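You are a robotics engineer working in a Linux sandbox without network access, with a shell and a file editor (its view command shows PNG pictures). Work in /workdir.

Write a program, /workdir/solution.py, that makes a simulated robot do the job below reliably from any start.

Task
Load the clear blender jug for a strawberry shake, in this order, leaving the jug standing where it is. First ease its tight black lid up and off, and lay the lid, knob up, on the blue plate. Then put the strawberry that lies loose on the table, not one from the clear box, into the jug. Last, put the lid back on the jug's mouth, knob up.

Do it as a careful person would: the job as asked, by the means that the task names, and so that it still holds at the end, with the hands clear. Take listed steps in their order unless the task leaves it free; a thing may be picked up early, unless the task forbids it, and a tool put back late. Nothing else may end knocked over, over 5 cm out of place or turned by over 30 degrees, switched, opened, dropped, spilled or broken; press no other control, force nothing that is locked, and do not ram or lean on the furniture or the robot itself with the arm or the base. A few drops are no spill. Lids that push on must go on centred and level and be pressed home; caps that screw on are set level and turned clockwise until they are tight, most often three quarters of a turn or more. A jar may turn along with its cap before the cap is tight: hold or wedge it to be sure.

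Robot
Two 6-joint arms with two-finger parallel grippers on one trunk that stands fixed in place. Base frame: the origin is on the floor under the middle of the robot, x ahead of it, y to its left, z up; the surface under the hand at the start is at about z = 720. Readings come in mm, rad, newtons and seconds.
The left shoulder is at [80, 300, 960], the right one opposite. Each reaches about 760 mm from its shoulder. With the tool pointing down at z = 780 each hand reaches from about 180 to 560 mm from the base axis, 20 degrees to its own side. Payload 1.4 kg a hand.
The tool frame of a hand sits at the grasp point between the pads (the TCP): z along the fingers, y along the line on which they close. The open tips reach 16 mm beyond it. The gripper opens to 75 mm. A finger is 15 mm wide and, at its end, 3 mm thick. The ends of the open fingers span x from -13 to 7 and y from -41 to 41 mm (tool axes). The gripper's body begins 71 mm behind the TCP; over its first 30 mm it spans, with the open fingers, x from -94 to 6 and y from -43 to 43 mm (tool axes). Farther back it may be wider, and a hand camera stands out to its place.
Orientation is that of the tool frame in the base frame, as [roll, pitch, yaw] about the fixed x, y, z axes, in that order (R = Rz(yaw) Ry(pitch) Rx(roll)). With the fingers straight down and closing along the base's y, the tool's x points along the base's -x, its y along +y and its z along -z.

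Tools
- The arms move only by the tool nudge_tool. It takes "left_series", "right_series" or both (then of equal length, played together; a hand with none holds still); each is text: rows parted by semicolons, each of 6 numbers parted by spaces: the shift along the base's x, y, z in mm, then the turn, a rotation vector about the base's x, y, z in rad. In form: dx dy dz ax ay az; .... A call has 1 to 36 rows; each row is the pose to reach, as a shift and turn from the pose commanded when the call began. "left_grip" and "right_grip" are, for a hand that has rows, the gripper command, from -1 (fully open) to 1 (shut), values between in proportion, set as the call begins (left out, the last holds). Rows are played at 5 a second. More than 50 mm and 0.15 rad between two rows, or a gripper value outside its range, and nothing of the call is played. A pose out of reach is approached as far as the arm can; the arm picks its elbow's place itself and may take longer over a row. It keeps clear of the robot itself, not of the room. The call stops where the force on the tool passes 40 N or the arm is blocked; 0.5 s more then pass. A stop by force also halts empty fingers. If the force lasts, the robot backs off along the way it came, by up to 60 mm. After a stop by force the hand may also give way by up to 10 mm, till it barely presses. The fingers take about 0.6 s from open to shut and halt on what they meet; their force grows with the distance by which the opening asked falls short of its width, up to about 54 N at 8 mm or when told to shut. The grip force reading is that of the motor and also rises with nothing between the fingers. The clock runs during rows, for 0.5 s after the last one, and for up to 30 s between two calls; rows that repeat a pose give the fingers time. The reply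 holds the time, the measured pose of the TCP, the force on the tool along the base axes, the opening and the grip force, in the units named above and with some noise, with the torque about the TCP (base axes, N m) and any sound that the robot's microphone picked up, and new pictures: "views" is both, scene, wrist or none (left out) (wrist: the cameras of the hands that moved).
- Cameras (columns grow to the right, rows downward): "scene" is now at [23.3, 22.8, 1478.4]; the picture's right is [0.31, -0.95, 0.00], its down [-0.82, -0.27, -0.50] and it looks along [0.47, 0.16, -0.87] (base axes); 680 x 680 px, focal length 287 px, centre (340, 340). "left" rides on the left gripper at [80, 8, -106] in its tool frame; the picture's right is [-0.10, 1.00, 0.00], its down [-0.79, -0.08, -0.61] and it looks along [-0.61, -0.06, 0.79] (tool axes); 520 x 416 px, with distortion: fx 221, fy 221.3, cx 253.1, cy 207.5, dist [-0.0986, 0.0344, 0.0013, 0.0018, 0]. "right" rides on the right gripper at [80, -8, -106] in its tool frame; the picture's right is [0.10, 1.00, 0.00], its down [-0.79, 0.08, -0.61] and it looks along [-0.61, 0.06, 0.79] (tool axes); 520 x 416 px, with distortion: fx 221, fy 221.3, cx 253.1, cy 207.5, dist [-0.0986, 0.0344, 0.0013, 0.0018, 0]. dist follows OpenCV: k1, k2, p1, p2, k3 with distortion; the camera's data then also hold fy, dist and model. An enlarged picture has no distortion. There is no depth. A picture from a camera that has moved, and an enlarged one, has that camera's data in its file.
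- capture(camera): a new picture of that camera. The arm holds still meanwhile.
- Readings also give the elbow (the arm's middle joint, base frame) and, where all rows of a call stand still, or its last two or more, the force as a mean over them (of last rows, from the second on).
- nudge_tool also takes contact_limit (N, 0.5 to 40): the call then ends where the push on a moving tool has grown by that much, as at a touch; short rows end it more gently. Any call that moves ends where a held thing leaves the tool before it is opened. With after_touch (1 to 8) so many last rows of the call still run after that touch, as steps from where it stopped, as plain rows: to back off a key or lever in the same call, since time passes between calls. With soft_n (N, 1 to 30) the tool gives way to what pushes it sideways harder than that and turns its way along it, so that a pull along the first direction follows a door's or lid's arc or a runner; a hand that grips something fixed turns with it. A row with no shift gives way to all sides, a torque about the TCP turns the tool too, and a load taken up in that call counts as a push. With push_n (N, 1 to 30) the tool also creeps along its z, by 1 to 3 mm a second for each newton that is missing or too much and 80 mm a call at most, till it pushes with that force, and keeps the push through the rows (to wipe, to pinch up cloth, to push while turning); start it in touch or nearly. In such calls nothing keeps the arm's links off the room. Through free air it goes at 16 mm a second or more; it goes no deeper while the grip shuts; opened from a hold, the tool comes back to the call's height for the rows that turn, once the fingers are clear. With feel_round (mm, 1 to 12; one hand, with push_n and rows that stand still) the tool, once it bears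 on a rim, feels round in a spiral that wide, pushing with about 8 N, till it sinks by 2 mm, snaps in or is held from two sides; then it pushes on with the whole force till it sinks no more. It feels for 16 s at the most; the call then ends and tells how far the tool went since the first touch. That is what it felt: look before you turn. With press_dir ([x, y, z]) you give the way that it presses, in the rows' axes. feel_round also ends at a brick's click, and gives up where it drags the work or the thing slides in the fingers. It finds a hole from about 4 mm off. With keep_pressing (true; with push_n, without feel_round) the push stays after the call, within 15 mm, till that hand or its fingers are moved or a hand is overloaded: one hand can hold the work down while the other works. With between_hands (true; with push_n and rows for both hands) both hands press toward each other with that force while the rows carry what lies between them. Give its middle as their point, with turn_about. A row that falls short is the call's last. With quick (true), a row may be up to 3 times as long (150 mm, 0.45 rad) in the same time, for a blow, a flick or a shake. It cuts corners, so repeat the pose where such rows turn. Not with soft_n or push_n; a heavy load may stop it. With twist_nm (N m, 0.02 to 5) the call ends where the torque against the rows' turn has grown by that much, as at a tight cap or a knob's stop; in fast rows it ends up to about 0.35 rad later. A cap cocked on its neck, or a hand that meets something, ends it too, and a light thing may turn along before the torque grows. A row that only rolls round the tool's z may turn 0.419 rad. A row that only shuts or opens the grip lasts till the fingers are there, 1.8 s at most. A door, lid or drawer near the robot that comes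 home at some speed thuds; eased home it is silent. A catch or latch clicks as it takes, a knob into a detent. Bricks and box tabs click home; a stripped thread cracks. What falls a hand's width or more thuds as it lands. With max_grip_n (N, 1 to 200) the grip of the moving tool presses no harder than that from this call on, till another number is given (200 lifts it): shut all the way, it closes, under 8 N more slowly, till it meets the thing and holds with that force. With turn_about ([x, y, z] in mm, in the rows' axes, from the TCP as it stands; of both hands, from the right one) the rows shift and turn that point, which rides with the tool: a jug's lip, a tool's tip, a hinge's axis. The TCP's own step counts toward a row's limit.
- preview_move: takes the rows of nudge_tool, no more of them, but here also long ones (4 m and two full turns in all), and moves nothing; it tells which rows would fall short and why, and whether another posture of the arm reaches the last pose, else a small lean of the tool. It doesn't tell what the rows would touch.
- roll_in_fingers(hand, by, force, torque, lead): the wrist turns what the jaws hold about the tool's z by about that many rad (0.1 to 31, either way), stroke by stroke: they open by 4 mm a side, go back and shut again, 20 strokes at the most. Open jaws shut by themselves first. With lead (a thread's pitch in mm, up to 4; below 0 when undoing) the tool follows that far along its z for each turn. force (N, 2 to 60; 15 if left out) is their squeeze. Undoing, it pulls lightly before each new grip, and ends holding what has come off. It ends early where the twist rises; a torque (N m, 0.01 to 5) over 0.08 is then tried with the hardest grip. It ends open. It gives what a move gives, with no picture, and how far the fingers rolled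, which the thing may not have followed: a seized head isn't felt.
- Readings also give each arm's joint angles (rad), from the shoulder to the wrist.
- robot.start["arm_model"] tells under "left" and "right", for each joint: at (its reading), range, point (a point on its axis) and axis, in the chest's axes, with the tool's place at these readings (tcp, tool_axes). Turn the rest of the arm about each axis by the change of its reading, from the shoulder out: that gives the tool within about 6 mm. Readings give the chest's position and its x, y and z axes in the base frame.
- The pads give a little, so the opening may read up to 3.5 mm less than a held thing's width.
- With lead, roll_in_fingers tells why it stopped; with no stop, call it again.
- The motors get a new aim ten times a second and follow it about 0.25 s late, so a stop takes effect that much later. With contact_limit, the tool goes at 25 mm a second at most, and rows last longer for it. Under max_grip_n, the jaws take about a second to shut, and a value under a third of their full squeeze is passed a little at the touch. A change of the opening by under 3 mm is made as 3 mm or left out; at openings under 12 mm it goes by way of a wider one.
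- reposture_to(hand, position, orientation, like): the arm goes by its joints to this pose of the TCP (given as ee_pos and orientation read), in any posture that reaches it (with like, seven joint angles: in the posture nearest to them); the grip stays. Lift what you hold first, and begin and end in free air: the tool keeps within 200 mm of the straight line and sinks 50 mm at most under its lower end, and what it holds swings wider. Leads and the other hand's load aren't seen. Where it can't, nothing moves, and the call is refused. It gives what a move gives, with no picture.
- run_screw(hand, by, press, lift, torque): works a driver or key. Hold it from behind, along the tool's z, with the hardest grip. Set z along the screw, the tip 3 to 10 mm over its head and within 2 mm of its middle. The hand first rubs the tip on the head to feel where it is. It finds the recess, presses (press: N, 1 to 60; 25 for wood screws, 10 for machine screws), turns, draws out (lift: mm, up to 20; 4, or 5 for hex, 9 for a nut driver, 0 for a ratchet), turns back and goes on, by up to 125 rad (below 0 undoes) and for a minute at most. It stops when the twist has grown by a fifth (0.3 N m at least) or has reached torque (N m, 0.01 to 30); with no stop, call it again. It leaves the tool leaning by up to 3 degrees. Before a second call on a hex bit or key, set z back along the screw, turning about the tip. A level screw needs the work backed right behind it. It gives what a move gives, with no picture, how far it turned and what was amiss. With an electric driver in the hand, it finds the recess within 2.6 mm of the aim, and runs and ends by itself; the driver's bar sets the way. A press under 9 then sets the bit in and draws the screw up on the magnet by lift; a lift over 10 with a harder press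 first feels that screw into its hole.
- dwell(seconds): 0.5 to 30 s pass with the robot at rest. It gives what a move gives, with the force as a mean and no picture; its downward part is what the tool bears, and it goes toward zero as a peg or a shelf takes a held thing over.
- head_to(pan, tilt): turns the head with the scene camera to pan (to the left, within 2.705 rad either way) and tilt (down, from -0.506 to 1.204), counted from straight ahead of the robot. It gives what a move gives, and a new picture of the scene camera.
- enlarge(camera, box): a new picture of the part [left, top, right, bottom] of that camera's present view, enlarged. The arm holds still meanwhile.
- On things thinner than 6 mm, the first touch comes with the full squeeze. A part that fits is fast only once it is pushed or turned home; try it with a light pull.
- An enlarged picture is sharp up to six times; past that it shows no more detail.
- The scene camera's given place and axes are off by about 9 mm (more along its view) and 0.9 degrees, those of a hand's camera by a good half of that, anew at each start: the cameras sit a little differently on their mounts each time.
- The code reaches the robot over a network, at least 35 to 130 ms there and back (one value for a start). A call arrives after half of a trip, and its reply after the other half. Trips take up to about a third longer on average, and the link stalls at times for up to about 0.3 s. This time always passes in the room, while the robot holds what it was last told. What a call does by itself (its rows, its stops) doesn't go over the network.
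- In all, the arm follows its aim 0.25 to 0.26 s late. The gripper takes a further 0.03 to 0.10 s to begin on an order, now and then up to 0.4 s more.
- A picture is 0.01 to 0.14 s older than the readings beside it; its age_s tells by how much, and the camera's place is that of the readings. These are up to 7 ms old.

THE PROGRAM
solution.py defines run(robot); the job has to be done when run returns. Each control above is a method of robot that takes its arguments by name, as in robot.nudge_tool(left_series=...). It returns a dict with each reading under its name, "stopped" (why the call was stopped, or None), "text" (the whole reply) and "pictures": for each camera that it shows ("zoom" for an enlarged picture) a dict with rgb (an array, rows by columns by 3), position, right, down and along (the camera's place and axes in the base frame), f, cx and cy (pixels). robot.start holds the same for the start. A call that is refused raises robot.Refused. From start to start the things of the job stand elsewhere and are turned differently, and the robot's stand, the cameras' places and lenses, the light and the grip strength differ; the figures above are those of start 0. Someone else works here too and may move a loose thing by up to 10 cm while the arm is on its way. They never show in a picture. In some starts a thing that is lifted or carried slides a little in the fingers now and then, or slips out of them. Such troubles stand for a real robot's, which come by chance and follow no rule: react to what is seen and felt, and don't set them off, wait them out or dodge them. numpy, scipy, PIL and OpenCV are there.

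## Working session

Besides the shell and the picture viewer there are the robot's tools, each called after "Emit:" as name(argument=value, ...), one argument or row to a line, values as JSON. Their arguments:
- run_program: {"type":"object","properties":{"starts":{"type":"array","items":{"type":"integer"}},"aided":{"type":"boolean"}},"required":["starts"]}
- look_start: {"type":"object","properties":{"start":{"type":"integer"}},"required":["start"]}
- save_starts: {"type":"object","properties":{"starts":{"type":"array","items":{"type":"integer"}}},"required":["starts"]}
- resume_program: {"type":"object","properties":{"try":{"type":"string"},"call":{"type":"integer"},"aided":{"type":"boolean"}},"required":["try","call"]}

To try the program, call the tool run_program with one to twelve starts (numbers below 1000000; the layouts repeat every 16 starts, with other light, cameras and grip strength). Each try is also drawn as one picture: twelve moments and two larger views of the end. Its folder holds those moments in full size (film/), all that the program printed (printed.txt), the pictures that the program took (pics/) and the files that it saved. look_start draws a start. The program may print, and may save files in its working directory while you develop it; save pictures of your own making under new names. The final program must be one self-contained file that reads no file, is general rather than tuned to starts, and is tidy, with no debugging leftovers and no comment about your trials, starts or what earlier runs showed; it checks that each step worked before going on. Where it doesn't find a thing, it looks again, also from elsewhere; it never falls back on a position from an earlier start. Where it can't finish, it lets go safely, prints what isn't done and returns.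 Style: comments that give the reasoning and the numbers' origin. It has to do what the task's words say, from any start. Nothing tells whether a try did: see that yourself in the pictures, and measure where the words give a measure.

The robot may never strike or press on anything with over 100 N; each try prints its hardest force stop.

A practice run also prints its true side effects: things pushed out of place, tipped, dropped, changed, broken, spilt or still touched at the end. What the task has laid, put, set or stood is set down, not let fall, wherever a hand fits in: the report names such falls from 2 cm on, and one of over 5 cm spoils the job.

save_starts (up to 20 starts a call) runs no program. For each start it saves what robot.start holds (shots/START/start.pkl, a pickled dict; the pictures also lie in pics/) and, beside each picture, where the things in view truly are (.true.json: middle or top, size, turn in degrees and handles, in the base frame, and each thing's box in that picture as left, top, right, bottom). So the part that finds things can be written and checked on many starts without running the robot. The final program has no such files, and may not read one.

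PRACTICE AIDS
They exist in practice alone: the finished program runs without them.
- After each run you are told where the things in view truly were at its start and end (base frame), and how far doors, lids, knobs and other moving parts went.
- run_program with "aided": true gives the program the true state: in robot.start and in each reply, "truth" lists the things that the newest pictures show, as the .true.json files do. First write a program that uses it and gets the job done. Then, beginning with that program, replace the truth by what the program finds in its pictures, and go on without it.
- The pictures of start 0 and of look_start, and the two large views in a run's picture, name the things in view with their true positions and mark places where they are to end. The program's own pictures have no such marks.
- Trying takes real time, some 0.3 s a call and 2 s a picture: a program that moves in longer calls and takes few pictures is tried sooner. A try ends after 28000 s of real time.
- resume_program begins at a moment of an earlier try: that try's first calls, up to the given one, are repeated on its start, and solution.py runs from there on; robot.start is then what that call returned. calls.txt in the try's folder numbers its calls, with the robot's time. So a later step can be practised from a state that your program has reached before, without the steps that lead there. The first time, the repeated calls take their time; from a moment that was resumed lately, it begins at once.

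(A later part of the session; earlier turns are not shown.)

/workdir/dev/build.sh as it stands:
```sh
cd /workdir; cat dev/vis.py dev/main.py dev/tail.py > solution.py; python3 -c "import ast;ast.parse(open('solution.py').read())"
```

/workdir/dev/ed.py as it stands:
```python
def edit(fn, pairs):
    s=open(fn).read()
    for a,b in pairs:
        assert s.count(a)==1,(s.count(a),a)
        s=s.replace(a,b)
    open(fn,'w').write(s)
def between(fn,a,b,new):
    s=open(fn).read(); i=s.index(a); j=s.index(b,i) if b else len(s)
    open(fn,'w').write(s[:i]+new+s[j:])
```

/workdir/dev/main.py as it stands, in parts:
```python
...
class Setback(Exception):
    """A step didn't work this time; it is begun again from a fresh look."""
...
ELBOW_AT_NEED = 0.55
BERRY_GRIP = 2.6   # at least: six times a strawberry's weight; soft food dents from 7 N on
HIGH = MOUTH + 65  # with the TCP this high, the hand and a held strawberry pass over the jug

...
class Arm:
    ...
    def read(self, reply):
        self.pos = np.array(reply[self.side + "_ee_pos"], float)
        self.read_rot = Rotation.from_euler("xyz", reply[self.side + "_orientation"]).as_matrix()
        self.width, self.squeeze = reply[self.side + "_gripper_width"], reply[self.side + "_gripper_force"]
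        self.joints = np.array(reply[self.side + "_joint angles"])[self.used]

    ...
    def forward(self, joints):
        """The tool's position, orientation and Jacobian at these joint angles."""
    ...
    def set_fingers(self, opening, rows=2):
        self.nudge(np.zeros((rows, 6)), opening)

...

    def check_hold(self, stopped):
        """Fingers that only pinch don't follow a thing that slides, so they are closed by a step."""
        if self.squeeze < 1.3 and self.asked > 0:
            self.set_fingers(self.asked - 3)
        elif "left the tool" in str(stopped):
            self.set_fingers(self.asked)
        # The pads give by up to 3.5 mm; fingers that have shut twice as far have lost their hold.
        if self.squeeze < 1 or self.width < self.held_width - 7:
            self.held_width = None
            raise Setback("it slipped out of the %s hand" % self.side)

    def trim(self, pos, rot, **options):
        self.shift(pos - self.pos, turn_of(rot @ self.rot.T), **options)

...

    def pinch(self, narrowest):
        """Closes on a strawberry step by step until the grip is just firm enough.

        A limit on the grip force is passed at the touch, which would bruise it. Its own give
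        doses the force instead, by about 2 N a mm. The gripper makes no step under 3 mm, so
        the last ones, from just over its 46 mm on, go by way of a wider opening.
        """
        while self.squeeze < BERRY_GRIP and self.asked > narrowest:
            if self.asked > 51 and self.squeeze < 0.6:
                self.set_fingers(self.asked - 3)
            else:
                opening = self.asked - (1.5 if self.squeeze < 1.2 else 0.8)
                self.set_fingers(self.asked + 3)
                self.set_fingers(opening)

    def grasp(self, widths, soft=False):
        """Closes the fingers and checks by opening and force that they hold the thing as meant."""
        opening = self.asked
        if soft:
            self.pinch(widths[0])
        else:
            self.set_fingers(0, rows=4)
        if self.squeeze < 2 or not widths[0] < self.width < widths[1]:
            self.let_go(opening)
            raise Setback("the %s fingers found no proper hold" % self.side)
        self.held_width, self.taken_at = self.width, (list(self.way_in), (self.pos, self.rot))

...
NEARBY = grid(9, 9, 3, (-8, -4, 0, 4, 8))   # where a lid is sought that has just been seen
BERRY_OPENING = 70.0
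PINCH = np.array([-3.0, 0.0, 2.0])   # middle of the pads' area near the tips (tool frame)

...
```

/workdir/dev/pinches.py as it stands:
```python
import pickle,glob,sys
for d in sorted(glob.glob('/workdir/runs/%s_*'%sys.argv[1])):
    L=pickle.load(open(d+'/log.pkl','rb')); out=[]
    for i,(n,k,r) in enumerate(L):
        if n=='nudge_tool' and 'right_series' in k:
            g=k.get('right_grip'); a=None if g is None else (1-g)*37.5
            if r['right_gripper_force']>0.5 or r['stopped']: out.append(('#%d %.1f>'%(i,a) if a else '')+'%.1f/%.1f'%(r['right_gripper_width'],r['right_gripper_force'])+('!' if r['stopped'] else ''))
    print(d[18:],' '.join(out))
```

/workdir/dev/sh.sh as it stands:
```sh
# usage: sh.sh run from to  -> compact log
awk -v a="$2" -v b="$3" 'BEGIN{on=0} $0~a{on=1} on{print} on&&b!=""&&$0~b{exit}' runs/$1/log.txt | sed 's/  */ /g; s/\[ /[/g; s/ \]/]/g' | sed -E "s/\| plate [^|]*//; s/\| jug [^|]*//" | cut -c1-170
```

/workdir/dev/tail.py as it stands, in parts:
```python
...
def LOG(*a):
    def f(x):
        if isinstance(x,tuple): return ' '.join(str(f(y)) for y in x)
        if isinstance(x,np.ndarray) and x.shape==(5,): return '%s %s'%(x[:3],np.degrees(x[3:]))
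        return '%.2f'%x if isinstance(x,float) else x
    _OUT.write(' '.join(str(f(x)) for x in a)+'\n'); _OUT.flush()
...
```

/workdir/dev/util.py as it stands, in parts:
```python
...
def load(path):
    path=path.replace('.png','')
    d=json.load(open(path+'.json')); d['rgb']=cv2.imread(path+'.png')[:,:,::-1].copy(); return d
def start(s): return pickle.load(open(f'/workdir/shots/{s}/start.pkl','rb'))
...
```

```bash
cd /workdir; for d in runs/041* runs/042*; do echo; echo $d; cat $d/exp.txt; done
```

```text
runs/041_start17
46.0>43.7/2.9 | 46.4>44.1/2.4 | 47.2>44.5/1.6 | 47.6>44.9/0.9(1.5) | 45.6>43.3/3.4! | 46.4>44.1/3.3 
46.8>44.1/2.1 | 47.2>44.5/1.5 | 45.6>43.3/3.4(1.2) | 46.4>43.7/2.5 | 46.8>44.1/1.7 | 47.2>44.5/1.1 
47.6>44.9/1.3 | 45.6>43.7/3.7! | 46.4>44.1/2.1 | 
runs/042_start39
46.0>43.6/3.0 | 46.6>43.9/2.4 | 46.9>44.2/1.5 | 47.2>44.5/0.5 44.5>42.4/5.3! | 45.6>43.2/3.6 | 46.2>43.6/3.1 
46.6>44.1/1.8 | 47.1>44.4/1.5 | 45.4>43.2/4.0(1.4) | 46.2>43.6/2.7 | 46.6>43.9/2.1 | 46.9>44.2/2.2 
45.4>43.0/3.8(1.2) | 48.1>45.1/0.9 | 46.2>43.6/2.7 | 46.6>44.1/2.1 | 48.1>45.1/0.9 | 45.3>43.0/4.0! 
46.0>43.6/2.8 | 46.6>43.9/2.4 | 46.9>44.2/1.6 | 45.4>43.0/4.0(1.4) | 46.0>43.6/3.2 | 46.6>43.9/2.0 
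46.9>44.2/1.4 | 45.4>43.0/4.1(1.2) | 46.0>43.6/2.6 | 46.6>43.9/2.4 | 46.9>44.2/1.4 | 47.2>44.5/1.7 
48.6>45.8/0.8 | 46.6>44.1/1.7 | 47.1>44.4/1.7 | 47.4>44.5/1.9 | 45.1>42.8/0.1(1.6) 42.8>39.8/0.1 | 
```

```bash
cd /workdir; ls runs | tail -5; sh dev/build.sh; wc -l solution.py; du -sh runs
```

```text
038_start39
039_start17
040_start39
041_start17
042_start39
1219 solution.py
1.7G	runs
```

```bash
cd /workdir; cat > solution.py <<'EOF'
def run(robot):
    t=[robot.start['t']]; w=[70]
    out=open('exp.txt','w')
    def to(a,show=True,rows=2,**k):
        r=robot.nudge_tool(right_series="; ".join(["0 0 0 0 0 0"]*rows),right_grip=1-a/37.5,**k)
        dt=r['t']-t[0]; t[0]=r['t']; f=r['right_gripper_force']
        if show: out.write('%.1f>%.1f/%.1f%s%s '%(w[0],r['right_gripper_width'],f,'(%.1f)'%dt if dt>1.15 else '','!' if r['stopped'] else ''))
        elif dt>1.3: out.write('[%.1f] '%dt)
        w[0]=r['right_gripper_width']
        out.flush()
        return f
    weak=0
    for i in range(70):
        to(49.9,False); to(w[0]-2.5,False); f=to(w[0]-2.5)
        if i%8==7: out.write('\n')
        weak=weak+1 if f<0.35 else 0
        if weak==3: return
EOF
```

```text
(no output)
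```

Emit:
resume_program(
  try="025_start17",
  call=73,
)

```text
start 17: the program ran to its end; ended at 308 s after 210 calls; force stops 0; side effects: strawberry is still touched; picture: runs/043_start17/film.png
truly, at the start (base frame, mm): blender lid middle [518.0, 47.0, 932.0], turned 112.0 degrees; side plate middle [487.0, 416.0, 730.0], turned 113.0 degrees; strawberry middle [615.0, -133.0, 742.0], turned 8.0 degrees; blender jug middle [509.0, 70.0, 823.0], turned 112.0 degrees; dough ball middle [805.0, 282.0, 753.0]; pastry board middle [800.0, 280.0, 728.0], turned -88.0 degrees
truly, at the end (base frame, mm): blender lid middle [485.0, 416.0, 746.0], turned 152.0 degrees; side plate middle [487.0, 416.0, 730.0], turned 112.0 degrees; strawberry middle [614.0, -132.0, 742.0], turned 8.0 degrees; blender jug middle [509.0, 70.0, 823.0], turned 112.0 degrees; cooling rack middle [870.0, -110.0, 729.0], turned 0.0 degrees; pastry board middle [800.0, 280.0, 728.0], turned -88.0 degrees
```

Emit:
resume_program(
  try="025_start39",
  call=77,
)

```text
start 39: the program ran to its end; ended at 313 s after 210 calls; force stops 0; side effects: strawberry is still touched; picture: runs/044_start39/film.png
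truly, at the start (base frame, mm): blender lid middle [476.0, 27.0, 932.0], turned -2.0 degrees; side plate middle [463.0, 307.0, 730.0], turned -32.0 degrees; strawberry middle [380.0, -167.0, 742.0], turned -34.0 degrees; blender jug middle [501.0, 26.0, 823.0], turned -2.0 degrees; dough ball middle [755.0, 232.0, 753.0]; pastry board middle [750.0, 230.0, 728.0], turned -88.0 degrees
truly, at the end (base frame, mm): blender lid middle [458.0, 305.0, 746.0], turned 32.0 degrees; side plate middle [463.0, 307.0, 730.0], turned -32.0 degrees; strawberry middle [378.0, -166.0, 742.0], turned -37.0 degrees; blender jug middle [501.0, 26.0, 823.0], turned -2.0 degrees; cooling rack middle [820.0, -160.0, 729.0], turned 0.0 degrees
```

Emit:
resume_program(
  try="025_start33",
  call=78,
)

```text
start 33: the program ran to its end; ended at 301 s after 210 calls; force stops 0; side effects: strawberry is still touched; picture: runs/045_start33/film.png
truly, at the start (base frame, mm): blender lid middle [518.0, 47.0, 932.0], turned 112.0 degrees; side plate middle [487.0, 416.0, 730.0], turned 113.0 degrees; strawberry middle [615.0, -133.0, 742.0], turned 8.0 degrees; blender jug middle [509.0, 70.0, 823.0], turned 112.0 degrees; dough ball middle [805.0, 282.0, 753.0]; pastry board middle [800.0, 280.0, 728.0], turned -88.0 degrees
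truly, at the end (base frame, mm): blender lid middle [483.0, 424.0, 746.0], turned 157.0 degrees; side plate middle [487.0, 416.0, 730.0], turned 112.0 degrees; strawberry middle [615.0, -132.0, 742.0], turned 9.0 degrees; blender jug middle [509.0, 70.0, 823.0], turned 112.0 degrees; cooling rack middle [870.0, -110.0, 729.0], turned 0.0 degrees; pastry board middle [800.0, 280.0, 728.0], turned -88.0 degrees; dough ball middle [805.0, 282.0, 753.0]
```

```bash
cd /workdir; for d in runs/043* runs/044* runs/045*; do echo; echo $d; cat $d/exp.txt; done
```

```text
runs/043_start17
47.2>44.5/1.7 47.2>44.5/1.0 46.4>44.1/2.2(1.5)! 47.2>44.5/1.6 47.2>44.5/1.0 46.4>44.1/2.3(1.2)! 47.2>44.5/2.0 47.6>44.5/1.1 
46.4>44.1/1.7! 47.2>44.5/2.4 47.6>44.5/1.2 46.4>44.1/2.5(1.2)! 47.2>44.5/1.7 47.6>44.5/1.2 46.4>44.1/1.8! [1.4] 47.2>44.5/1.6 
47.6>44.5/1.6 46.4>44.1/1.8! 47.2>44.5/1.9 [1.3] 47.6>44.5/1.7 46.4>44.1/2.1(1.2)! 47.2>44.5/1.4 47.6>44.5/1.1 46.4>44.1/2.1(1.3)! 
47.2>44.5/1.1 47.6>44.5/1.4 46.4>44.1/2.4(1.3)! 47.2>44.5/2.0 47.6>44.5/1.5 46.4>44.1/2.4 47.2>44.5/1.7 47.6>44.5/1.8 
46.4>44.1/2.0 47.2>44.5/1.6 46.4>44.1/3.0! 46.8>44.1/2.1! 47.2>44.5/1.3 46.4>44.1/2.2(1.2)! 47.2>44.5/1.7 47.2>44.5/1.4 
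46.4>44.1/2.2! 47.2>44.5/1.7 [1.6] 47.6>44.5/0.9 46.4>44.1/1.5 47.2>44.5/1.5 46.4>44.1/2.1! 46.8>44.1/1.9 47.2>44.5/1.8 
[1.3] 46.4>44.1/2.1! 47.2>44.5/1.6 47.2>44.5/1.7 46.4>44.1/2.0! 47.2>44.5/1.4 47.6>44.5/1.2 46.4>44.1/2.2 47.2>44.5/1.7 
46.4>44.1/2.7! 46.8>44.1/1.6! [1.3] 47.2>44.5/1.6 46.4>44.1/1.8! 47.2>44.5/1.7 47.2>44.5/1.2 46.4>44.1/2.2(1.2)! 47.2>44.5/1.6 
47.6>44.5/1.6 [1.3] 46.4>44.1/2.1 47.2>44.5/1.7 46.4>44.1/2.5(1.3)! 46.8>44.1/1.6 [1.3] 47.2>44.5/1.7 
runs/044_start39
46.9>44.2/1.5(1.2)! 47.2>44.5/1.4 46.6>43.9/2.5 46.9>44.2/1.4 47.2>44.5/1.2 46.6>43.9/2.4 46.9>44.2/1.8! 47.2>44.5/1.1 
46.6>43.9/2.7 46.9>44.2/1.8 47.2>44.5/1.2 46.6>43.9/2.5 46.9>44.2/1.4 47.2>44.5/0.6 [1.3] 46.5>43.9/2.2(1.4)! 46.9>44.2/2.2 
47.2>44.5/1.1(1.5) [1.3] 46.5>43.9/2.1 46.9>44.2/1.4 [1.3] 47.2>44.5/1.3 46.5>43.9/2.8 46.9>44.2/2.4 47.2>44.5/1.7 46.5>43.9/2.0 
46.9>44.2/1.4 47.2>44.5/1.3 [1.3] 46.5>43.9/2.4! [1.3] 46.9>44.2/1.8 47.2>44.5/1.4 46.5>43.9/2.2 [1.3] 46.9>44.2/1.7 47.2>44.5/1.4 
46.5>43.9/2.4 46.9>44.2/1.8 47.2>44.5/1.6 46.5>43.9/2.3! 46.9>44.2/1.6 47.2>44.5/1.7 [1.3] 46.5>43.9/2.6! 46.9>44.2/1.3 
47.2>44.5/1.6 46.5>43.9/2.2 46.9>44.2/1.8 47.2>44.5/1.3 46.5>43.9/2.4 46.9>44.2/1.9 47.2>44.5/1.2 46.5>43.9/3.0! 
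46.9>44.2/1.3 47.2>44.5/0.5 46.5>43.9/2.4! 46.9>44.2/1.8 47.2>44.5/1.6 46.5>43.9/2.3 46.9>44.2/1.8 47.2>44.5/1.3 
46.5>43.9/2.3 [1.3] 46.9>44.2/1.8 47.2>44.5/1.9 46.5>43.9/2.5 46.9>44.2/2.2 47.2>44.5/1.7 46.5>43.9/2.3 46.9>44.2/2.3 
47.2>44.5/1.1 46.5>43.9/2.9! 46.9>44.2/1.8 47.2>44.5/2.4 46.5>43.9/2.8! 46.9>44.2/1.4 
runs/045_start33
46.9>44.2/1.0 47.2>44.6/1.2(1.5) 46.2>43.6/2.1! 46.9>43.9/1.7 46.9>44.2/1.6 47.2>44.6/1.2 46.5>43.9/1.9 46.9>44.2/1.3 
47.2>44.2/0.7 47.2>44.6/1.3 46.5>43.9/1.8 46.9>44.2/1.9 47.2>44.2/1.7 47.2>44.6/0.3 46.5>43.9/1.6 46.9>44.2/1.1 
47.2>44.6/1.0 47.5>44.6/0.6 46.5>43.9/1.6 46.9>44.2/1.1(1.5) 47.2>44.6/0.8 47.5>44.6/0.7 46.5>43.9/1.8 46.9>44.2/1.5 
47.2>44.6/1.0 47.5>44.6/0.9 46.5>43.9/1.7 46.9>44.2/0.9 47.2>44.6/1.4 47.5>44.6/1.3 [1.5] 46.5>43.9/2.3 46.9>44.2/1.2 
47.2>44.6/1.2 47.5>44.6/1.0 46.5>43.9/1.8 46.9>44.2/1.1 47.2>44.6/1.0 46.5>43.9/1.5 46.9>44.2/1.3(1.5) 47.2>44.2/1.6 
47.2>44.6/1.4 46.5>43.9/1.7 46.9>44.2/1.2 47.2>44.2/1.3 47.2>44.6/0.9 46.5>43.9/1.7 46.9>44.2/1.1 47.2>44.6/1.3 
47.5>44.6/0.7 46.5>43.9/0.9 46.9>44.2/1.4 47.2>44.6/0.9 46.5>43.9/2.0 46.9>43.9/1.4 47.2>44.2/1.5 47.2>44.6/1.0 
46.5>43.9/2.3 46.9>44.2/1.7 47.2>44.2/1.3 47.2>44.6/0.7 46.5>43.9/2.1 46.9>44.2/1.1 47.2>44.6/1.0 47.5>44.6/1.3 
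46.5>43.9/2.2 46.9>44.2/1.4 47.2>44.6/1.6 46.5>43.9/2.2 46.9>44.2/1.5 47.2>44.2/0.8 
```

```bash
cd /workdir; cat > /tmp/e.py <<'EOF'
import sys; sys.path.insert(0,'dev')
from ed import *
f='dev/main.py'
edit(f,[("""BERRY_GRIP = 2.6   # at least: six times a strawberry's weight; soft food dents from 7 N on
""","""BERRY_GRIP = 1.1   # at least: friction then bears four strawberries; soft food dents from 7 N on
TOUCH = 0.45       # empty fingers at rest read up to 0.3 N
"""),
("BERRY_OPENING = 70.0\n","BERRY_OPENING = 71.0   # nine 3 mm steps from here squeeze the 46 mm strawberry by 2 mm\n"),
("if self.squeeze < 2 or not widths[0]","if self.squeeze < BERRY_GRIP or not widths[0]"),
])
between(f,"    def check_hold(","    def trim(",'''    def feel(self):
        """Steadies the grip force, which is read to 0.4 N, by a mean of three."""
        readings = [self.squeeze]
        for _ in range(2):
            self.read(self.robot.dwell(seconds=0.5))
            readings.append(self.squeeze)
        self.squeeze = np.mean(readings)
        LOG('feel', self.width, readings)

    def close_a_step(self):
        """Asked for a little under 3 mm, the fingers go just 3 mm. Longer steps can overshoot."""
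        self.set_fingers(self.width - 2.5)
        if self.squeeze > TOUCH / 2:
            self.feel()

    def check_hold(self, stopped):
        """Fingers that only pinch don't follow a thing that slides, so slack ones close by a step."""
        if self.squeeze < TOUCH or "left the tool" in str(stopped):
            self.feel()
        if self.squeeze < TOUCH and self.asked > 0:
            self.close_a_step()
        # The pads give by up to 3.5 mm; fingers that have shut twice as far have lost their hold.
        if self.squeeze < TOUCH or self.width < self.held_width - 7:
            self.held_width = None
            raise Setback("it slipped out of the %s hand" % self.side)

''')
between(f,"    def pinch(","    def grasp(",'''    def pinch(self, narrowest):
        """Closes on a strawberry step by step until the grip is just firm enough.

        A limit on the grip force is passed at the touch, which would bruise it. Its own give
        doses the force instead, by about 2 N a mm. A whole step would be too much once the
        pads touch or are within its 46 mm, so they then go 5 mm back and two steps forward.
        """
        for _ in range(25):
            if self.squeeze >= BERRY_GRIP or self.width < narrowest:
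                return
            if self.squeeze > TOUCH or self.width < 46.2:
                self.set_fingers(self.width + 5)
                self.close_a_step()
            self.close_a_step()

''')
EOF
python3 /tmp/e.py; sh dev/build.sh; cp solution.py /tmp/full.py
for r in 025_start20 025_start37; do echo $r; grep -n -B14 -A3 "SETBACK" runs/$r/log.txt | sed 's/  */ /g' | cut -c1-190; done
```

```text
025_start20
173- #115 capture left | lid [436, 141, 746] t0 y-164 | plate [438, 142, 730] t0 y86 | strawberry [495, -29, 771] t33 y-138 | jug [454, -51, 823] t0 y179
174-near [437.2 137.4 738.4] [0.5 1.5] 0.71 miss [ 5.1 -1.2 4.1]
175-left t 129.80 pos [433.1 139.9 771.5] by [-5. 1.2 -3.8] f [-1.2 -0.1 2.3] w 74.70 0.10 
176- #117 capture left | lid [436, 141, 746] t0 y-164 | plate [438, 142, 730] t0 y86 | strawberry [495, -29, 771] t33 y-138 | jug [454, -51, 823] t0 y179
177-near [436.3 137.8 738.2] [0.5 1.3] 0.65 miss [ 1.6 0. -0.1]
178-left t 131.60 pos [433.1 140. 771.3] by [0. 0. 0.] f [-0.4 0. 1.6] w 49.50 57.80 
179- #119 capture left | lid [436, 141, 746] t0 y-164 | plate [438, 142, 730] t0 y86 | strawberry [495, -29, 771] t33 y-138 | jug [454, -51, 823] t0 y179
180-held [436.1 137.6 738.3] [0.5 1.2] 0.63 slid [-0.2 -0.2 0.1] [-0. -0.1]
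181-left t 133.10 pos [428. 142. 771.9] by [-0.7 0.3 9.9] f [ 3.7 -2.9 -5. ] w 49.50 58.00 
182-left t 134.30 pos [429.5 141.3 779.1] by [ 4.4 -1.7 9.9] f [ 1. -1.5 -3.4] w 49.50 58.00 
183-left t 135.50 pos [430.5 141.1 787.6] by [ 2.9 -1. 10. ] f [-0.6 0.4 -4.3] w 49.50 57.80 
184-left t 136.70 pos [432.6 140.7 797.6] by [ 1.9 -0.8 10. ] f [-2.7 1. -1. ] w 49.50 58.10 
185-left t 138.50 pos [437.3 139.1 882.4] by [ 0.5 -0.8 217.4] f [-0.8 -0.9 0.1] w 0.00 44.60 stopped in row 5 (left hand): the held thing left the tool; the commanded pose is now the measur
186-left t 139.50 pos [437.3 139. 882.5] by [0. 0. 0.] f [ 1. -0.9 0. ] w 0.00 44.60 
187:SETBACK it slipped out of the left hand
188-left t 141.50 pos [ 433.2 140.9 1008.2] by [ -4.2 0.9 132.5] f [ 2.2 0.6 -1. ] w 0.00 44.90 
189-left t 143.80 pos [ 259.9 400.8 1021. ] by [-173.2 259.1 6.8] f [-1.1 -2.8 -3.5] w 75.00 0.00 
190-right t 144.50 pos [ 259.8 -400. 1014.9] by [-1.8 1.2 -4.7] f [ 3.1 -1. 3.5] w 74.70 0.10 
025_start37
164-left t 120.90 pos [426.5 321.4 780.9] by [ 6.6 1.3 -11.1] f [-2. 0.8 2.4] w 75.10 0.10 
165- #110 capture left | lid [433, 322, 746] t0 y-57 | plate [435, 322, 730] t0 y54 | strawberry [599, 26, 770] t28 y-133 | jug [580, -25, 823] t0 y-90
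166-near [433.3 322.3 738. ] [ 0.6 -0.6] 0.72 miss [ 1.4 -0. 10.4]
167-left t 122.20 pos [426. 321.1 771.1] by [ -1.2 0.1 -10.4] f [-1.7 0.9 0.8] w 75.10 0.00 
168- #112 capture left | lid [433, 322, 746] t0 y-57 | plate [435, 322, 730] t0 y54 | strawberry [599, 26, 770] t28 y-133 | jug [580, -25, 823] t0 y-90
169-near [432.4 321.4 737.6] [ 0.7 -0.5] 0.70 miss [1.7 0.5 0.9]
170-left t 123.90 pos [427.4 321.3 771.7] by [0. 0. 0.] f [-1.3 0.8 2.8] w 51.00 50.70 
171- #114 capture left | lid [433, 322, 746] t0 y-57 | plate [435, 322, 730] t0 y54 | strawberry [599, 26, 770] t28 y-133 | jug [580, -25, 823] t0 y-90
172-held [433.6 322.1 737.4] [ 0.7 -0.3] 0.70 slid [ 1.2 0.7 -0.2] [0.1 0.1]
173-left t 125.30 pos [423.6 321.5 773.6] by [ 0.2 0.4 10. ] f [-1.3 0.4 -2.9] w 51.00 51.30 
174-left t 126.40 pos [424.9 322.3 781. ] by [4. 0.2 9.9] f [ 0. -0.9 -5.1] w 51.00 50.70 
175-left t 127.60 pos [429.6 321.9 792.4] by [ 2.7 -0.6 9.9] f [-0.2 -0.7 -4.2] w 51.00 51.50 
176-left t 129.40 pos [431.8 321.5 871. ] by [ -3.6 -0.8 222.6] f [-0.1 -0.5 0. ] w 0.00 29.00 stopped in row 5 (left hand): the held thing left the tool; the commanded pose is now the measu
177-left t 130.40 pos [431.8 321.5 871.1] by [0. 0. 0.] f [-0.4 -0.3 -0.3] w 0.00 28.30 
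178:SETBACK it slipped out of the left hand
179-left t 132.50 pos [ 425.2 320.8 1009.6] by [ -5.8 -0.4 143.9] f [-2.2 1.3 -4. ] w 0.00 28.40 
180-left t 134.30 pos [ 259.2 399.6 1015.3] by [-165.2 79.2 5.4] f [-1.2 -0.5 -3.7] w 74.80 0.10 
181-right t 135.00 pos [ 258.9 -399.9 1018.1] by [ 1.2 -0.5 -8.2] f [1. 0.2 1.5] w 74.80 0.10 
```

```bash
cd /workdir; cat > solution.py <<'EOF'
def run(robot):
    out=open('exp.txt','w')
    def mv(dz,n):
        r=robot.nudge_tool(left_series="; ".join("0 0 %g 0 0 0"%(dz*(i+1)/n) for i in range(n)))
        out.write('%.1f z%.0f w%.1f/%.0f%s | '%(r['t'],r['left_ee_pos'][2],r['left_gripper_width'],r['left_gripper_force'],'!' if r['stopped'] else '')); out.flush()
        return r['left_gripper_width']>30
    for i in range(10):
        if not mv(20,5): return
    for i in range(6):
        if not (mv(-160,8) and mv(160,8)): return
EOF
```

```text
(no output)
```

Emit:
resume_program(
  try="025_start20",
  call=123,
)

```text
start 20: the program ran to its end; ended at 139 s after 1 calls; force stops 0; side effects: none; picture: runs/046_start20/film.png
truly, at the start (base frame, mm): blender lid middle [479.0, -52.0, 932.0], turned 179.0 degrees; side plate middle [438.0, 142.0, 730.0], turned 86.0 degrees; strawberry middle [544.0, -308.0, 742.0], turned 131.0 degrees; blender jug middle [454.0, -51.0, 823.0], turned 179.0 degrees; dough ball middle [755.0, 232.0, 753.0]; pastry board middle [750.0, 230.0, 728.0], turned -88.0 degrees
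truly, at the end (base frame, mm): blender lid middle [435.0, 139.0, 746.0], turned -163.0 degrees; side plate middle [438.0, 142.0, 730.0], turned 86.0 degrees; strawberry middle [495.0, -29.0, 771.0], turned -138.0 degrees; blender jug middle [454.0, -51.0, 823.0], turned 179.0 degrees; dough ball middle [755.0, 232.0, 753.0]; pastry board middle [750.0, 230.0, 728.0], turned -88.0 degrees
```

```bash
cd /workdir; cat runs/046*/exp.txt
```

```text
138.6 z818 w0.0/44! | 
```

```bash
cd /workdir; cp /tmp/full.py solution.py; cat > dev/ends.py <<'EOF'
import pickle,glob,sys,numpy as np,re
for d in sorted(glob.glob('/workdir/runs/%s_*'%sys.argv[1])):
    T=open(d+'/log.txt').read().split('\n')
    e=[l for l in T if l.startswith('end ')]
    sb=[l[8:] for l in T if l.startswith('SETBACK')]
    L=pickle.load(open(d+'/log.pkl','rb'))
    def get(r,n): 
        return next((np.array(t['centre']) for t in r.get('truth') or [] if t['name']==n),None)
    s=''
    if L[0][2].get('truth'):
        l0,j0=get(L[0][2],'blender lid'),get(L[0][2],'blender jug')
        l1=[x for x in (get(r,'blender lid') for _,_,r in L) if x is not None][-1]
        j1=[x for x in (get(r,'blender jug') for _,_,r in L) if x is not None][-1]
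        s='true off %s jug %s'%(l1-l0-(j1-j0),j1-j0)
    print(d[18:],'t%.0f'%[r['t'] for _,_,r in L if 't' in r][-1],re.sub(' +',' ',' ; '.join(e)),s,sb)
EOF
python3 dev/ends.py 025; python3 dev/ends.py 019
```

```text
start17 t172 end [ 0.8 -2.1 0.5] [-0.1 0.1] true off [ 1. -2.  0.] jug [0. 0. 0.] []
start20 t190 end [-3.1 -1.3 -0.1] [0. 0.] true off [-3. -1.  0.] jug [0. 0. 0.] ['it slipped out of the left hand']
start30 t168 end [-0.8 -3. 0.5] [0.1 0.1] true off [ 0. -3.  0.] jug [0. 0. 0.] []
start32 t170 end [-1.2 -2.5 0.1] [-0. -0.] true off [-1. -2.  0.] jug [0. 0. 0.] []
start33 t171 end [1. 1.4 0. ] [-0. -0.] true off [1. 1. 0.] jug [0. 0. 0.] []
start34 t162 end [-2.7 -0.4 0.1] [-0.1 0. ] true off [-3.  0.  0.] jug [0. 0. 0.] []
start35 t162 end [-1.6 -1.6 0.1] [-0. 0.] true off [-2. -2.  0.] jug [0. 0. 0.] []
start36 t153 end [-1.8 -3.2 0.1] [0. 0.] true off [-2. -2.  0.] jug [ 0. -1.  0.] []
start37 t178 end [-1.9 -1.3 -0.2] [-0. -0.] true off [-2. -1.  0.] jug [0. 0. 0.] ['it slipped out of the left hand']
start38 t162 end [ 1. -1.2 0.4] [-0. 0.1] true off [ 1. -1.  0.] jug [0. 0. 0.] []
start39 t171 end [ 0.5 -0.9 -0.1] [-0. 0.] true off [ 0. -1.  0.] jug [0. 0. 0.] []
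start40 t169 end [ 0.7 -0.7 0.2] [0. 0.] true off [ 1. -1.  0.] jug [0. 0. 0.] []
start16 t160 end [ 1.2 -2.8 -0.1] [ 0. -0.] true off [ 1. -3.  0.] jug [1. 0. 0.] []
start17 t203  true off [ -30.  371. -186.] jug [0. 0. 0.] ["the strawberry isn't in the jug", 'no hand has a free way to the strawberry', 'no hand has a free way to the strawberry', 'no hand has a free way to the strawberry', 'no hand has a free way to the strawberry', 'no hand has a free way to the strawberry', 'no hand has a free way to the strawberry']
start18 t166 end [ 0.2 -3.5 -0.1] [ 0. -0.] true off [ 0. -4.  0.] jug [1. 0. 0.] []
start23 t224 end [ 2.6 0.9 -0.1] [-0. -0.] true off [3. 1. 0.] jug [0. 0. 0.] ['it slipped out of the left hand', 'it slipped out of the left hand']
start24 t167 end [ 1.5 -1.9 -0.2] [ 0. -0.] true off [ 2. -2.  0.] jug [0. 0. 0.] []
start26 t168 end [ 1.3 -3.4 -0.3] [-0. -0.] true off [ 0. -3.  0.] jug [ 5. -4.  0.] []
start28 t159 end [ 1. -0.3 0.2] [-0. 0.] true off [1. 0. 0.] jug [0. 0. 0.] []
start29 t168 end [ 1.8 1.8 -0.4] [ 0. -0.1] true off [1. 3. 0.] jug [ 0. -1.  0.] []
start30 t197 end [ 0.9 -3. 0.4] [0.1 0.1] true off [ 1. -3.  0.] jug [0. 0. 0.] ['the right fingers found no proper hold', 'the right arm was stopped: stopped in row 4 (right hand): the held thing left the tool; the commanded pose is now the measured one']
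start31 t158 end [ 1.6 -2.8 0.2] [-0. 0.] true off [ 1. -3.  0.] jug [2. 0. 0.] []
```

```bash
cd /workdir; grep -h "heard" runs/025*/log.txt runs/019*/log.txt | sed 's/#[0-9]*//; s/[0-9.]* s//g' | sort | uniq -c | sort -rn | head; grep -c "close_a_step" solution.py
```

```text
     22       heard: thud
4
```

Emit:
run_program(
  starts=[41,42,43,44,45,46,47,49,50,51,52,55],
)

```text
start 41: the program ran to its end; ended at 156 s after 140 calls; force stops 0; side effects: none; picture: runs/047_start41/film.png
truly, at the start (base frame, mm): blender lid middle [487.0, -119.0, 932.0], turned -174.0 degrees; side plate middle [491.0, 169.0, 730.0], turned -157.0 degrees; strawberry middle [462.0, -290.0, 742.0], turned -171.0 degrees; blender jug middle [462.0, -122.0, 823.0], turned -174.0 degrees; dough ball middle [755.0, 182.0, 753.0]; pastry board middle [750.0, 180.0, 728.0], turned -88.0 degrees; glass measuring jug middle [665.0, 643.0, 779.0], turned -33.0 degrees
truly, at the end (base frame, mm): blender lid middle [487.0, -120.0, 932.0], turned -174.0 degrees; side plate middle [491.0, 169.0, 730.0], turned -157.0 degrees; strawberry middle [507.0, -100.0, 771.0], turned -149.0 degrees; blender jug middle [462.0, -122.0, 823.0], turned -174.0 degrees
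Done: the strawberry is in the jug and the lid is back on.

start 42: the program ran to its end; ended at 159 s after 140 calls; force stops 0; side effects: none; picture: runs/047_start42/film.png
truly, at the start (base frame, mm): blender lid middle [517.0, -90.0, 932.0], turned 172.0 degrees; side plate middle [476.0, 287.0, 730.0], turned -155.0 degrees; strawberry middle [474.0, -351.0, 742.0], turned 37.0 degrees; blender jug middle [492.0, -86.0, 823.0], turned 172.0 degrees; dough ball middle [755.0, 182.0, 753.0]; pastry board middle [750.0, 180.0, 728.0], turned -88.0 degrees
truly, at the end (base frame, mm): blender lid middle [517.0, -86.0, 932.0], turned 172.0 degrees; side plate middle [476.0, 287.0, 730.0], turned -155.0 degrees; strawberry middle [526.0, -66.0, 765.0], turned -2.0 degrees; blender jug middle [492.0, -86.0, 823.0], turned 172.0 degrees
Done: the strawberry is in the jug and the lid is back on.

start 43: the program ran to its end; ended at 164 s after 140 calls; force stops 0; side effects: none; picture: runs/047_start43/film.png
truly, at the start (base frame, mm): blender lid middle [522.0, -53.0, 932.0], turned -167.0 degrees; side plate middle [482.0, 311.0, 730.0], turned -180.0 degrees; strawberry middle [559.0, -233.0, 742.0], turned -154.0 degrees; blender jug middle [498.0, -59.0, 823.0], turned -167.0 degrees; dough ball middle [805.0, 232.0, 753.0]; pastry board middle [800.0, 230.0, 728.0], turned -88.0 degrees
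truly, at the end (base frame, mm): blender lid middle [520.0, -52.0, 932.0], turned -168.0 degrees; side plate middle [482.0, 311.0, 730.0], turned -180.0 degrees; strawberry middle [549.0, -40.0, 772.0], turned -149.0 degrees; blender jug middle [498.0, -59.0, 823.0], turned -167.0 degrees
Done: the strawberry is in the jug and the lid is back on.

start 44: the program ran to its end; ended at 183 s after 148 calls; force stops 0; side effects: none; picture: runs/047_start44/film.png
truly, at the start (base frame, mm): blender lid middle [453.0, -8.0, 932.0], turned -10.0 degrees; side plate middle [518.0, 296.0, 730.0], turned 93.0 degrees; strawberry middle [547.0, -236.0, 742.0], turned 92.0 degrees; blender jug middle [478.0, -13.0, 823.0], turned -10.0 degrees; dough ball middle [755.0, 232.0, 753.0]; pastry board middle [750.0, 230.0, 728.0], turned -88.0 degrees
truly, at the end (base frame, mm): blender lid middle [514.0, 298.0, 746.0], turned 27.0 degrees; side plate middle [518.0, 296.0, 730.0], turned 93.0 degrees; strawberry middle [547.0, -236.0, 742.0], turned 92.0 degrees; blender jug middle [478.0, -13.0, 823.0], turned -10.0 degrees
Setback: the strawberry isn't where it was planned for
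Setback: the strawberry isn't where it was planned for
Setback: the strawberry isn't where it was planned for
Setback: the strawberry isn't where it was planned for
Setback: the strawberry isn't where it was planned for
Setback: the strawberry isn't where it was planned for
Setback: the strawberry isn't where it was planned for
Not done: putting the strawberry into the jug; putting the lid back on

start 45: the program ran to its end; ended at 165 s after 142 calls; force stops 0; side effects: none; picture: runs/047_start45/film.png
truly, at the start (base frame, mm): blender lid middle [557.0, 45.0, 932.0], turned 101.0 degrees; side plate middle [543.0, 413.0, 730.0], turned 99.0 degrees; strawberry middle [509.0, -174.0, 742.0], turned -26.0 degrees; blender jug middle [552.0, 70.0, 823.0], turned 100.0 degrees; dough ball middle [805.0, 282.0, 753.0]; pastry board middle [800.0, 280.0, 728.0], turned -88.0 degrees
truly, at the end (base frame, mm): blender lid middle [557.0, 44.0, 932.0], turned 103.0 degrees; side plate middle [543.0, 413.0, 730.0], turned 99.0 degrees; strawberry middle [577.0, 40.0, 765.0], turned 12.0 degrees; blender jug middle [552.0, 70.0, 823.0], turned 101.0 degrees
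Done: the strawberry is in the jug and the lid is back on.

start 46: the program ran to its end; ended at 221 s after 192 calls; force stops 0; side effects: none; picture: runs/047_start46/film.png
truly, at the start (base frame, mm): blender lid middle [482.0, -12.0, 932.0], turned -93.0 degrees; side plate middle [481.0, 291.0, 730.0], turned 121.0 degrees; strawberry middle [503.0, -352.0, 742.0], turned -127.0 degrees; blender jug middle [481.0, -37.0, 823.0], turned -93.0 degrees; dough ball middle [755.0, 182.0, 753.0]; pastry board middle [750.0, 180.0, 728.0], turned -88.0 degrees; glass measuring jug middle [665.0, 643.0, 779.0], turned -33.0 degrees
truly, at the end (base frame, mm): blender lid middle [480.0, 291.0, 746.0], turned -57.0 degrees; side plate middle [481.0, 291.0, 730.0], turned 121.0 degrees; strawberry middle [507.0, -340.0, 735.0], turned -132.0 degrees; blender jug middle [481.0, -37.0, 823.0], turned -93.0 degrees
Setback: it slipped out of the right hand
Setback: the strawberry has moved
Setback: the strawberry has moved
Setback: the strawberry has moved
Setback: the strawberry has moved
Setback: the strawberry has moved
Setback: the strawberry has moved
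Not done: putting the strawberry into the jug; putting the lid back on

start 47: the program ran to its end; ended at 175 s after 166 calls; force stops 0; side effects: none; picture: runs/047_start47/film.png
truly, at the start (base frame, mm): blender lid middle [496.0, 5.0, 932.0], turned -120.0 degrees; side plate middle [479.0, 232.0, 730.0], turned 10.0 degrees; strawberry middle [531.0, -216.0, 742.0], turned 169.0 degrees; blender jug middle [483.0, -17.0, 823.0], turned -120.0 degrees; dough ball middle [755.0, 232.0, 753.0]; pastry board middle [750.0, 230.0, 728.0], turned -88.0 degrees
truly, at the end (base frame, mm): blender lid middle [496.0, 3.0, 932.0], turned -119.0 degrees; side plate middle [479.0, 232.0, 730.0], turned 10.0 degrees; strawberry middle [517.0, 26.0, 771.0], turned -133.0 degrees; blender jug middle [484.0, -17.0, 823.0], turned -120.0 degrees
Setback: it slipped out of the left hand
Setback: the left arm was stopped: stopped in row 1 (left hand): the held thing left the tool; the commanded pose is now the measured one
Done: the strawberry is in the jug and the lid is back on.

start 49: the program ran to its end; ended at 157 s after 144 calls; force stops 0; side effects: none; picture: runs/047_start49/film.png
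truly, at the start (base frame, mm): blender lid middle [518.0, 47.0, 932.0], turned 112.0 degrees; side plate middle [487.0, 416.0, 730.0], turned 113.0 degrees; strawberry middle [615.0, -133.0, 742.0], turned 8.0 degrees; blender jug middle [509.0, 70.0, 823.0], turned 112.0 degrees; dough ball middle [805.0, 282.0, 753.0]; pastry board middle [800.0, 280.0, 728.0], turned -88.0 degrees
truly, at the end (base frame, mm): blender lid middle [520.0, 49.0, 932.0], turned 110.0 degrees; side plate middle [487.0, 416.0, 730.0], turned 112.0 degrees; strawberry middle [506.0, 23.0, 762.0], turned -19.0 degrees; blender jug middle [509.0, 70.0, 823.0], turned 112.0 degrees
Done: the strawberry is in the jug and the lid is back on.

start 50: the program ran to its end; ended at 189 s after 163 calls; force stops 0; side effects: none; picture: runs/047_start50/film.png
truly, at the start (base frame, mm): blender lid middle [630.0, 50.0, 932.0], turned -90.0 degrees; side plate middle [529.0, 426.0, 730.0], turned 124.0 degrees; strawberry middle [520.0, -188.0, 742.0], turned 99.0 degrees; blender jug middle [630.0, 25.0, 823.0], turned -90.0 degrees; dough ball middle [805.0, 282.0, 753.0]; pastry board middle [800.0, 280.0, 728.0], turned -88.0 degrees
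truly, at the end (base frame, mm): blender lid middle [628.0, 48.0, 932.0], turned -89.0 degrees; side plate middle [539.0, 430.0, 730.0], turned 125.0 degrees; strawberry middle [634.0, 71.0, 766.0], turned 46.0 degrees; blender jug middle [630.0, 25.0, 823.0], turned -90.0 degrees
Setback: the lid comes to rest too high
Done: the strawberry is in the jug and the lid is back on.

start 51: the program ran to its end; ended at 161 s after 141 calls; force stops 0; side effects: none; picture: runs/047_start51/film.png
truly, at the start (base frame, mm): blender lid middle [489.0, -50.0, 932.0], turned -171.0 degrees; side plate middle [401.0, 171.0, 730.0], turned -92.0 degrees; strawberry middle [544.0, -235.0, 742.0], turned 26.0 degrees; blender jug middle [464.0, -54.0, 823.0], turned -171.0 degrees; dough ball middle [755.0, 182.0, 753.0]; pastry board middle [750.0, 180.0, 728.0], turned -88.0 degrees
truly, at the end (base frame, mm): blender lid middle [488.0, -50.0, 932.0], turned -176.0 degrees; side plate middle [401.0, 171.0, 730.0], turned -91.0 degrees; strawberry middle [475.0, -74.0, 764.0], turned -27.0 degrees; blender jug middle [464.0, -54.0, 823.0], turned -171.0 degrees
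Done: the strawberry is in the jug and the lid is back on.

start 52: the program ran to its end; ended at 162 s after 144 calls; force stops 0; side effects: none; picture: runs/047_start52/film.png
truly, at the start (base frame, mm): blender lid middle [479.0, -52.0, 932.0], turned 179.0 degrees; side plate middle [438.0, 142.0, 730.0], turned 86.0 degrees; strawberry middle [544.0, -308.0, 742.0], turned 131.0 degrees; blender jug middle [454.0, -51.0, 823.0], turned 179.0 degrees; dough ball middle [755.0, 232.0, 753.0]; pastry board middle [750.0, 230.0, 728.0], turned -88.0 degrees
truly, at the end (base frame, mm): blender lid middle [478.0, -53.0, 932.0], turned 180.0 degrees; side plate middle [438.0, 142.0, 730.0], turned 86.0 degrees; strawberry middle [469.0, -21.0, 776.0], turned -113.0 degrees; blender jug middle [454.0, -51.0, 823.0], turned 179.0 degrees
Done: the strawberry is in the jug and the lid is back on.

start 55: the program ran to its end; ended at 150 s after 141 calls; force stops 0; side effects: none; picture: runs/047_start55/film.png
truly, at the start (base frame, mm): blender lid middle [476.0, 27.0, 932.0], turned -2.0 degrees; side plate middle [463.0, 307.0, 730.0], turned -32.0 degrees; strawberry middle [380.0, -167.0, 742.0], turned -34.0 degrees; blender jug middle [501.0, 26.0, 823.0], turned -2.0 degrees; dough ball middle [755.0, 232.0, 753.0]; pastry board middle [750.0, 230.0, 728.0], turned -88.0 degrees
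truly, at the end (base frame, mm): blender lid middle [478.0, 29.0, 932.0], turned -1.0 degrees; side plate middle [463.0, 307.0, 730.0], turned -32.0 degrees; strawberry middle [452.0, 42.0, 762.0], turned 60.0 degrees; blender jug middle [501.0, 26.0, 823.0], turned -2.0 degrees
Done: the strawberry is in the jug and the lid is back on.
```

```bash
cd /workdir; python3 dev/pinches.py 047; python3 dev/ends.py 047 | cut -c1-120; echo; sh dev/sh.sh 047_start44 "^handle" "SETBACK"; grep -E "^(gauge|see berry|plan|seat)" runs/047_start44/log.txt
```

```text
start41 #85 44.5>44.4/1.9! 44.4/1.6 44.4/1.8 44.4/1.3 44.4/2.1 44.4/2.0 44.4/2.0 44.4/1.8
start42 #86 44.5>44.3/1.0 44.3/1.8 44.3/1.0 44.3/1.5 44.3/1.6 44.3/2.0 44.3/1.5 44.3/1.8
start43 #86 44.4>44.4/2.0! 44.4/1.5 44.4/1.8 44.4/2.1 44.4/1.6 44.4/1.8 44.4/1.7 44.4/2.1
start44 
start45 #85 44.5>44.4/2.0 44.4/1.8 44.4/1.3 44.4/1.4 44.4/1.6 44.4/1.4 44.4/1.4 44.4/1.8
start46 #93 42.5>42.4/1.2
start47 #84 44.5>44.4/1.9 44.4/1.4 44.4/1.2 44.4/1.7 44.4/1.6 44.4/1.3 44.4/1.3 44.4/1.5 44.4/1.0
start49 #86 44.4>44.2/1.3 44.2/1.3 44.2/1.2 44.2/1.1 44.2/1.3 44.2/1.2 44.2/1.2 44.2/1.2 44.2/0.9
start50 #102 44.4>44.2/0.8 44.2/1.7 44.2/1.2 44.2/1.6 44.2/1.5 44.2/1.1 44.2/1.0 44.2/1.6
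start51 #83 44.6>44.5/2.2 44.5/2.3 44.5/2.1 44.5/1.4 44.5/2.3 44.5/1.9 44.5/1.9 44.5/1.9 44.5/2.2
start52 #86 44.4>44.2/1.5 44.2/1.9 44.2/1.5 44.2/1.6 44.2/2.0 44.2/1.2 44.2/1.3 44.2/1.7
start55 #83 44.4>44.2/1.7! 44.2/1.5 44.2/2.0 44.2/1.0 44.2/1.5 44.2/1.7 44.2/1.3 44.2/1.6
start41 t155 end [-0.3 -1.2 -0.3] [-0.1 -0. ]  []
start42 t158 end [-0.4 3.9 -0.2] [-0.1 -0. ]  []
start43 t163 end [-1.6 0.8 -0.4] [-0.1 -0.1]  []
start44 t183   ["the strawberry isn't where it was planned for", "the strawberry isn't where it was planned for", "the s
start45 t164 end [ 0.4 -0.7 -0. ] [-0. -0.]  []
start46 t221   ['it slipped out of the right hand', 'the strawberry has moved', 'the strawberry has moved', 'the strawbe
start47 t174 end [-0.4 -1.6 -0.1] [ 0. -0.]  ['it slipped out of the left hand']
start49 t156 end [ 1.7 2.1 -0. ] [-0. 0.]  []
start50 t188 end [-1.7 -2.2 -0.1] [ 0. -0.]  ['the lid comes to rest too high']
start51 t160 end [-1.4 -0.3 -0. ] [-0. -0.]  []
start52 t161 end [ 0.4 -1.1 -1.3] [ 0. -0.2]  []
start55 t149 end [1.8 1.6 0.1] [0. 0.]  []

handle -12.00
 #64 capture scene | 
 #65 enlarge scene | 
in jug 0 
 #66 enlarge scene | 
find berry [529.8 -234.9 742.] [528.7 -225.5 742.] [90. 0.] 0.93
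plan right [0. 0. -1.] 0.00 [0.3 0. -1.]
right t 72.00 pos [542. -221.9 1000.4] by [283. 180.2 -18.3] f [-9.6 -2.7 -6.3] w 71.00 0.00 
right t 74.20 pos [542.6 -219.6 825.3] by [-0.6 0.6 -173.7] f [-7.6 -1.3 0.5] w 71.00 0.00 
 #69 capture right | 
see berry [549.8 -226.4 749.7] [91.6 -0.5] 0.93
SETBACK the strawberry isn't where it was planned for
seat [437.3  -7.9 925. ] [-0.1  0.7] foot [435.1  -8.5 720. ] 0.72
gauge right [12.8  7.2  2.7] [-0.3  0.9  0.2] 36.00
gauge left [19.7 -1.4 -2.9] [-0.1 -1.5  0.1] 36.00
plan right [ 0.  0. -1.] 0.00 [ 0.3  0.  -1. ]
see berry [ 549.8 -226.4  749.7] [91.6 -0.5] 0.93
plan right [ 0.  0. -1.] 0.00 [ 0.3  0.  -1. ]
see berry [ 549.8 -226.8  750. ] [91.6 -0.7] 0.90
plan right [ 0.  0. -1.] 0.00 [ 0.3  0.  -1. ]
see berry [ 549.7 -227.2  750.7] [91.4 -0.3] 0.93
plan right [ 0.  0. -1.] 0.00 [ 0.3  0.  -1. ]
see berry [ 549.7 -225.1  750.1] [91.6 -0.2] 0.93
plan right [ 0.  0. -1.] 0.00 [ 0.3  0.  -1. ]
see berry [ 549.8 -227.   750.6] [91.5 -0.4] 0.93
plan right [ 0.  0. -1.] 0.00 [ 0.3  0.  -1. ]
see berry [ 549.9 -226.6  750.5] [91.6 -0.5] 0.95
plan right [ 0.  0. -1.] 0.00 [ 0.3  0.  -1. ]
see berry [ 549.8 -227.3  751.5] [91.4 -0.3] 0.93
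```

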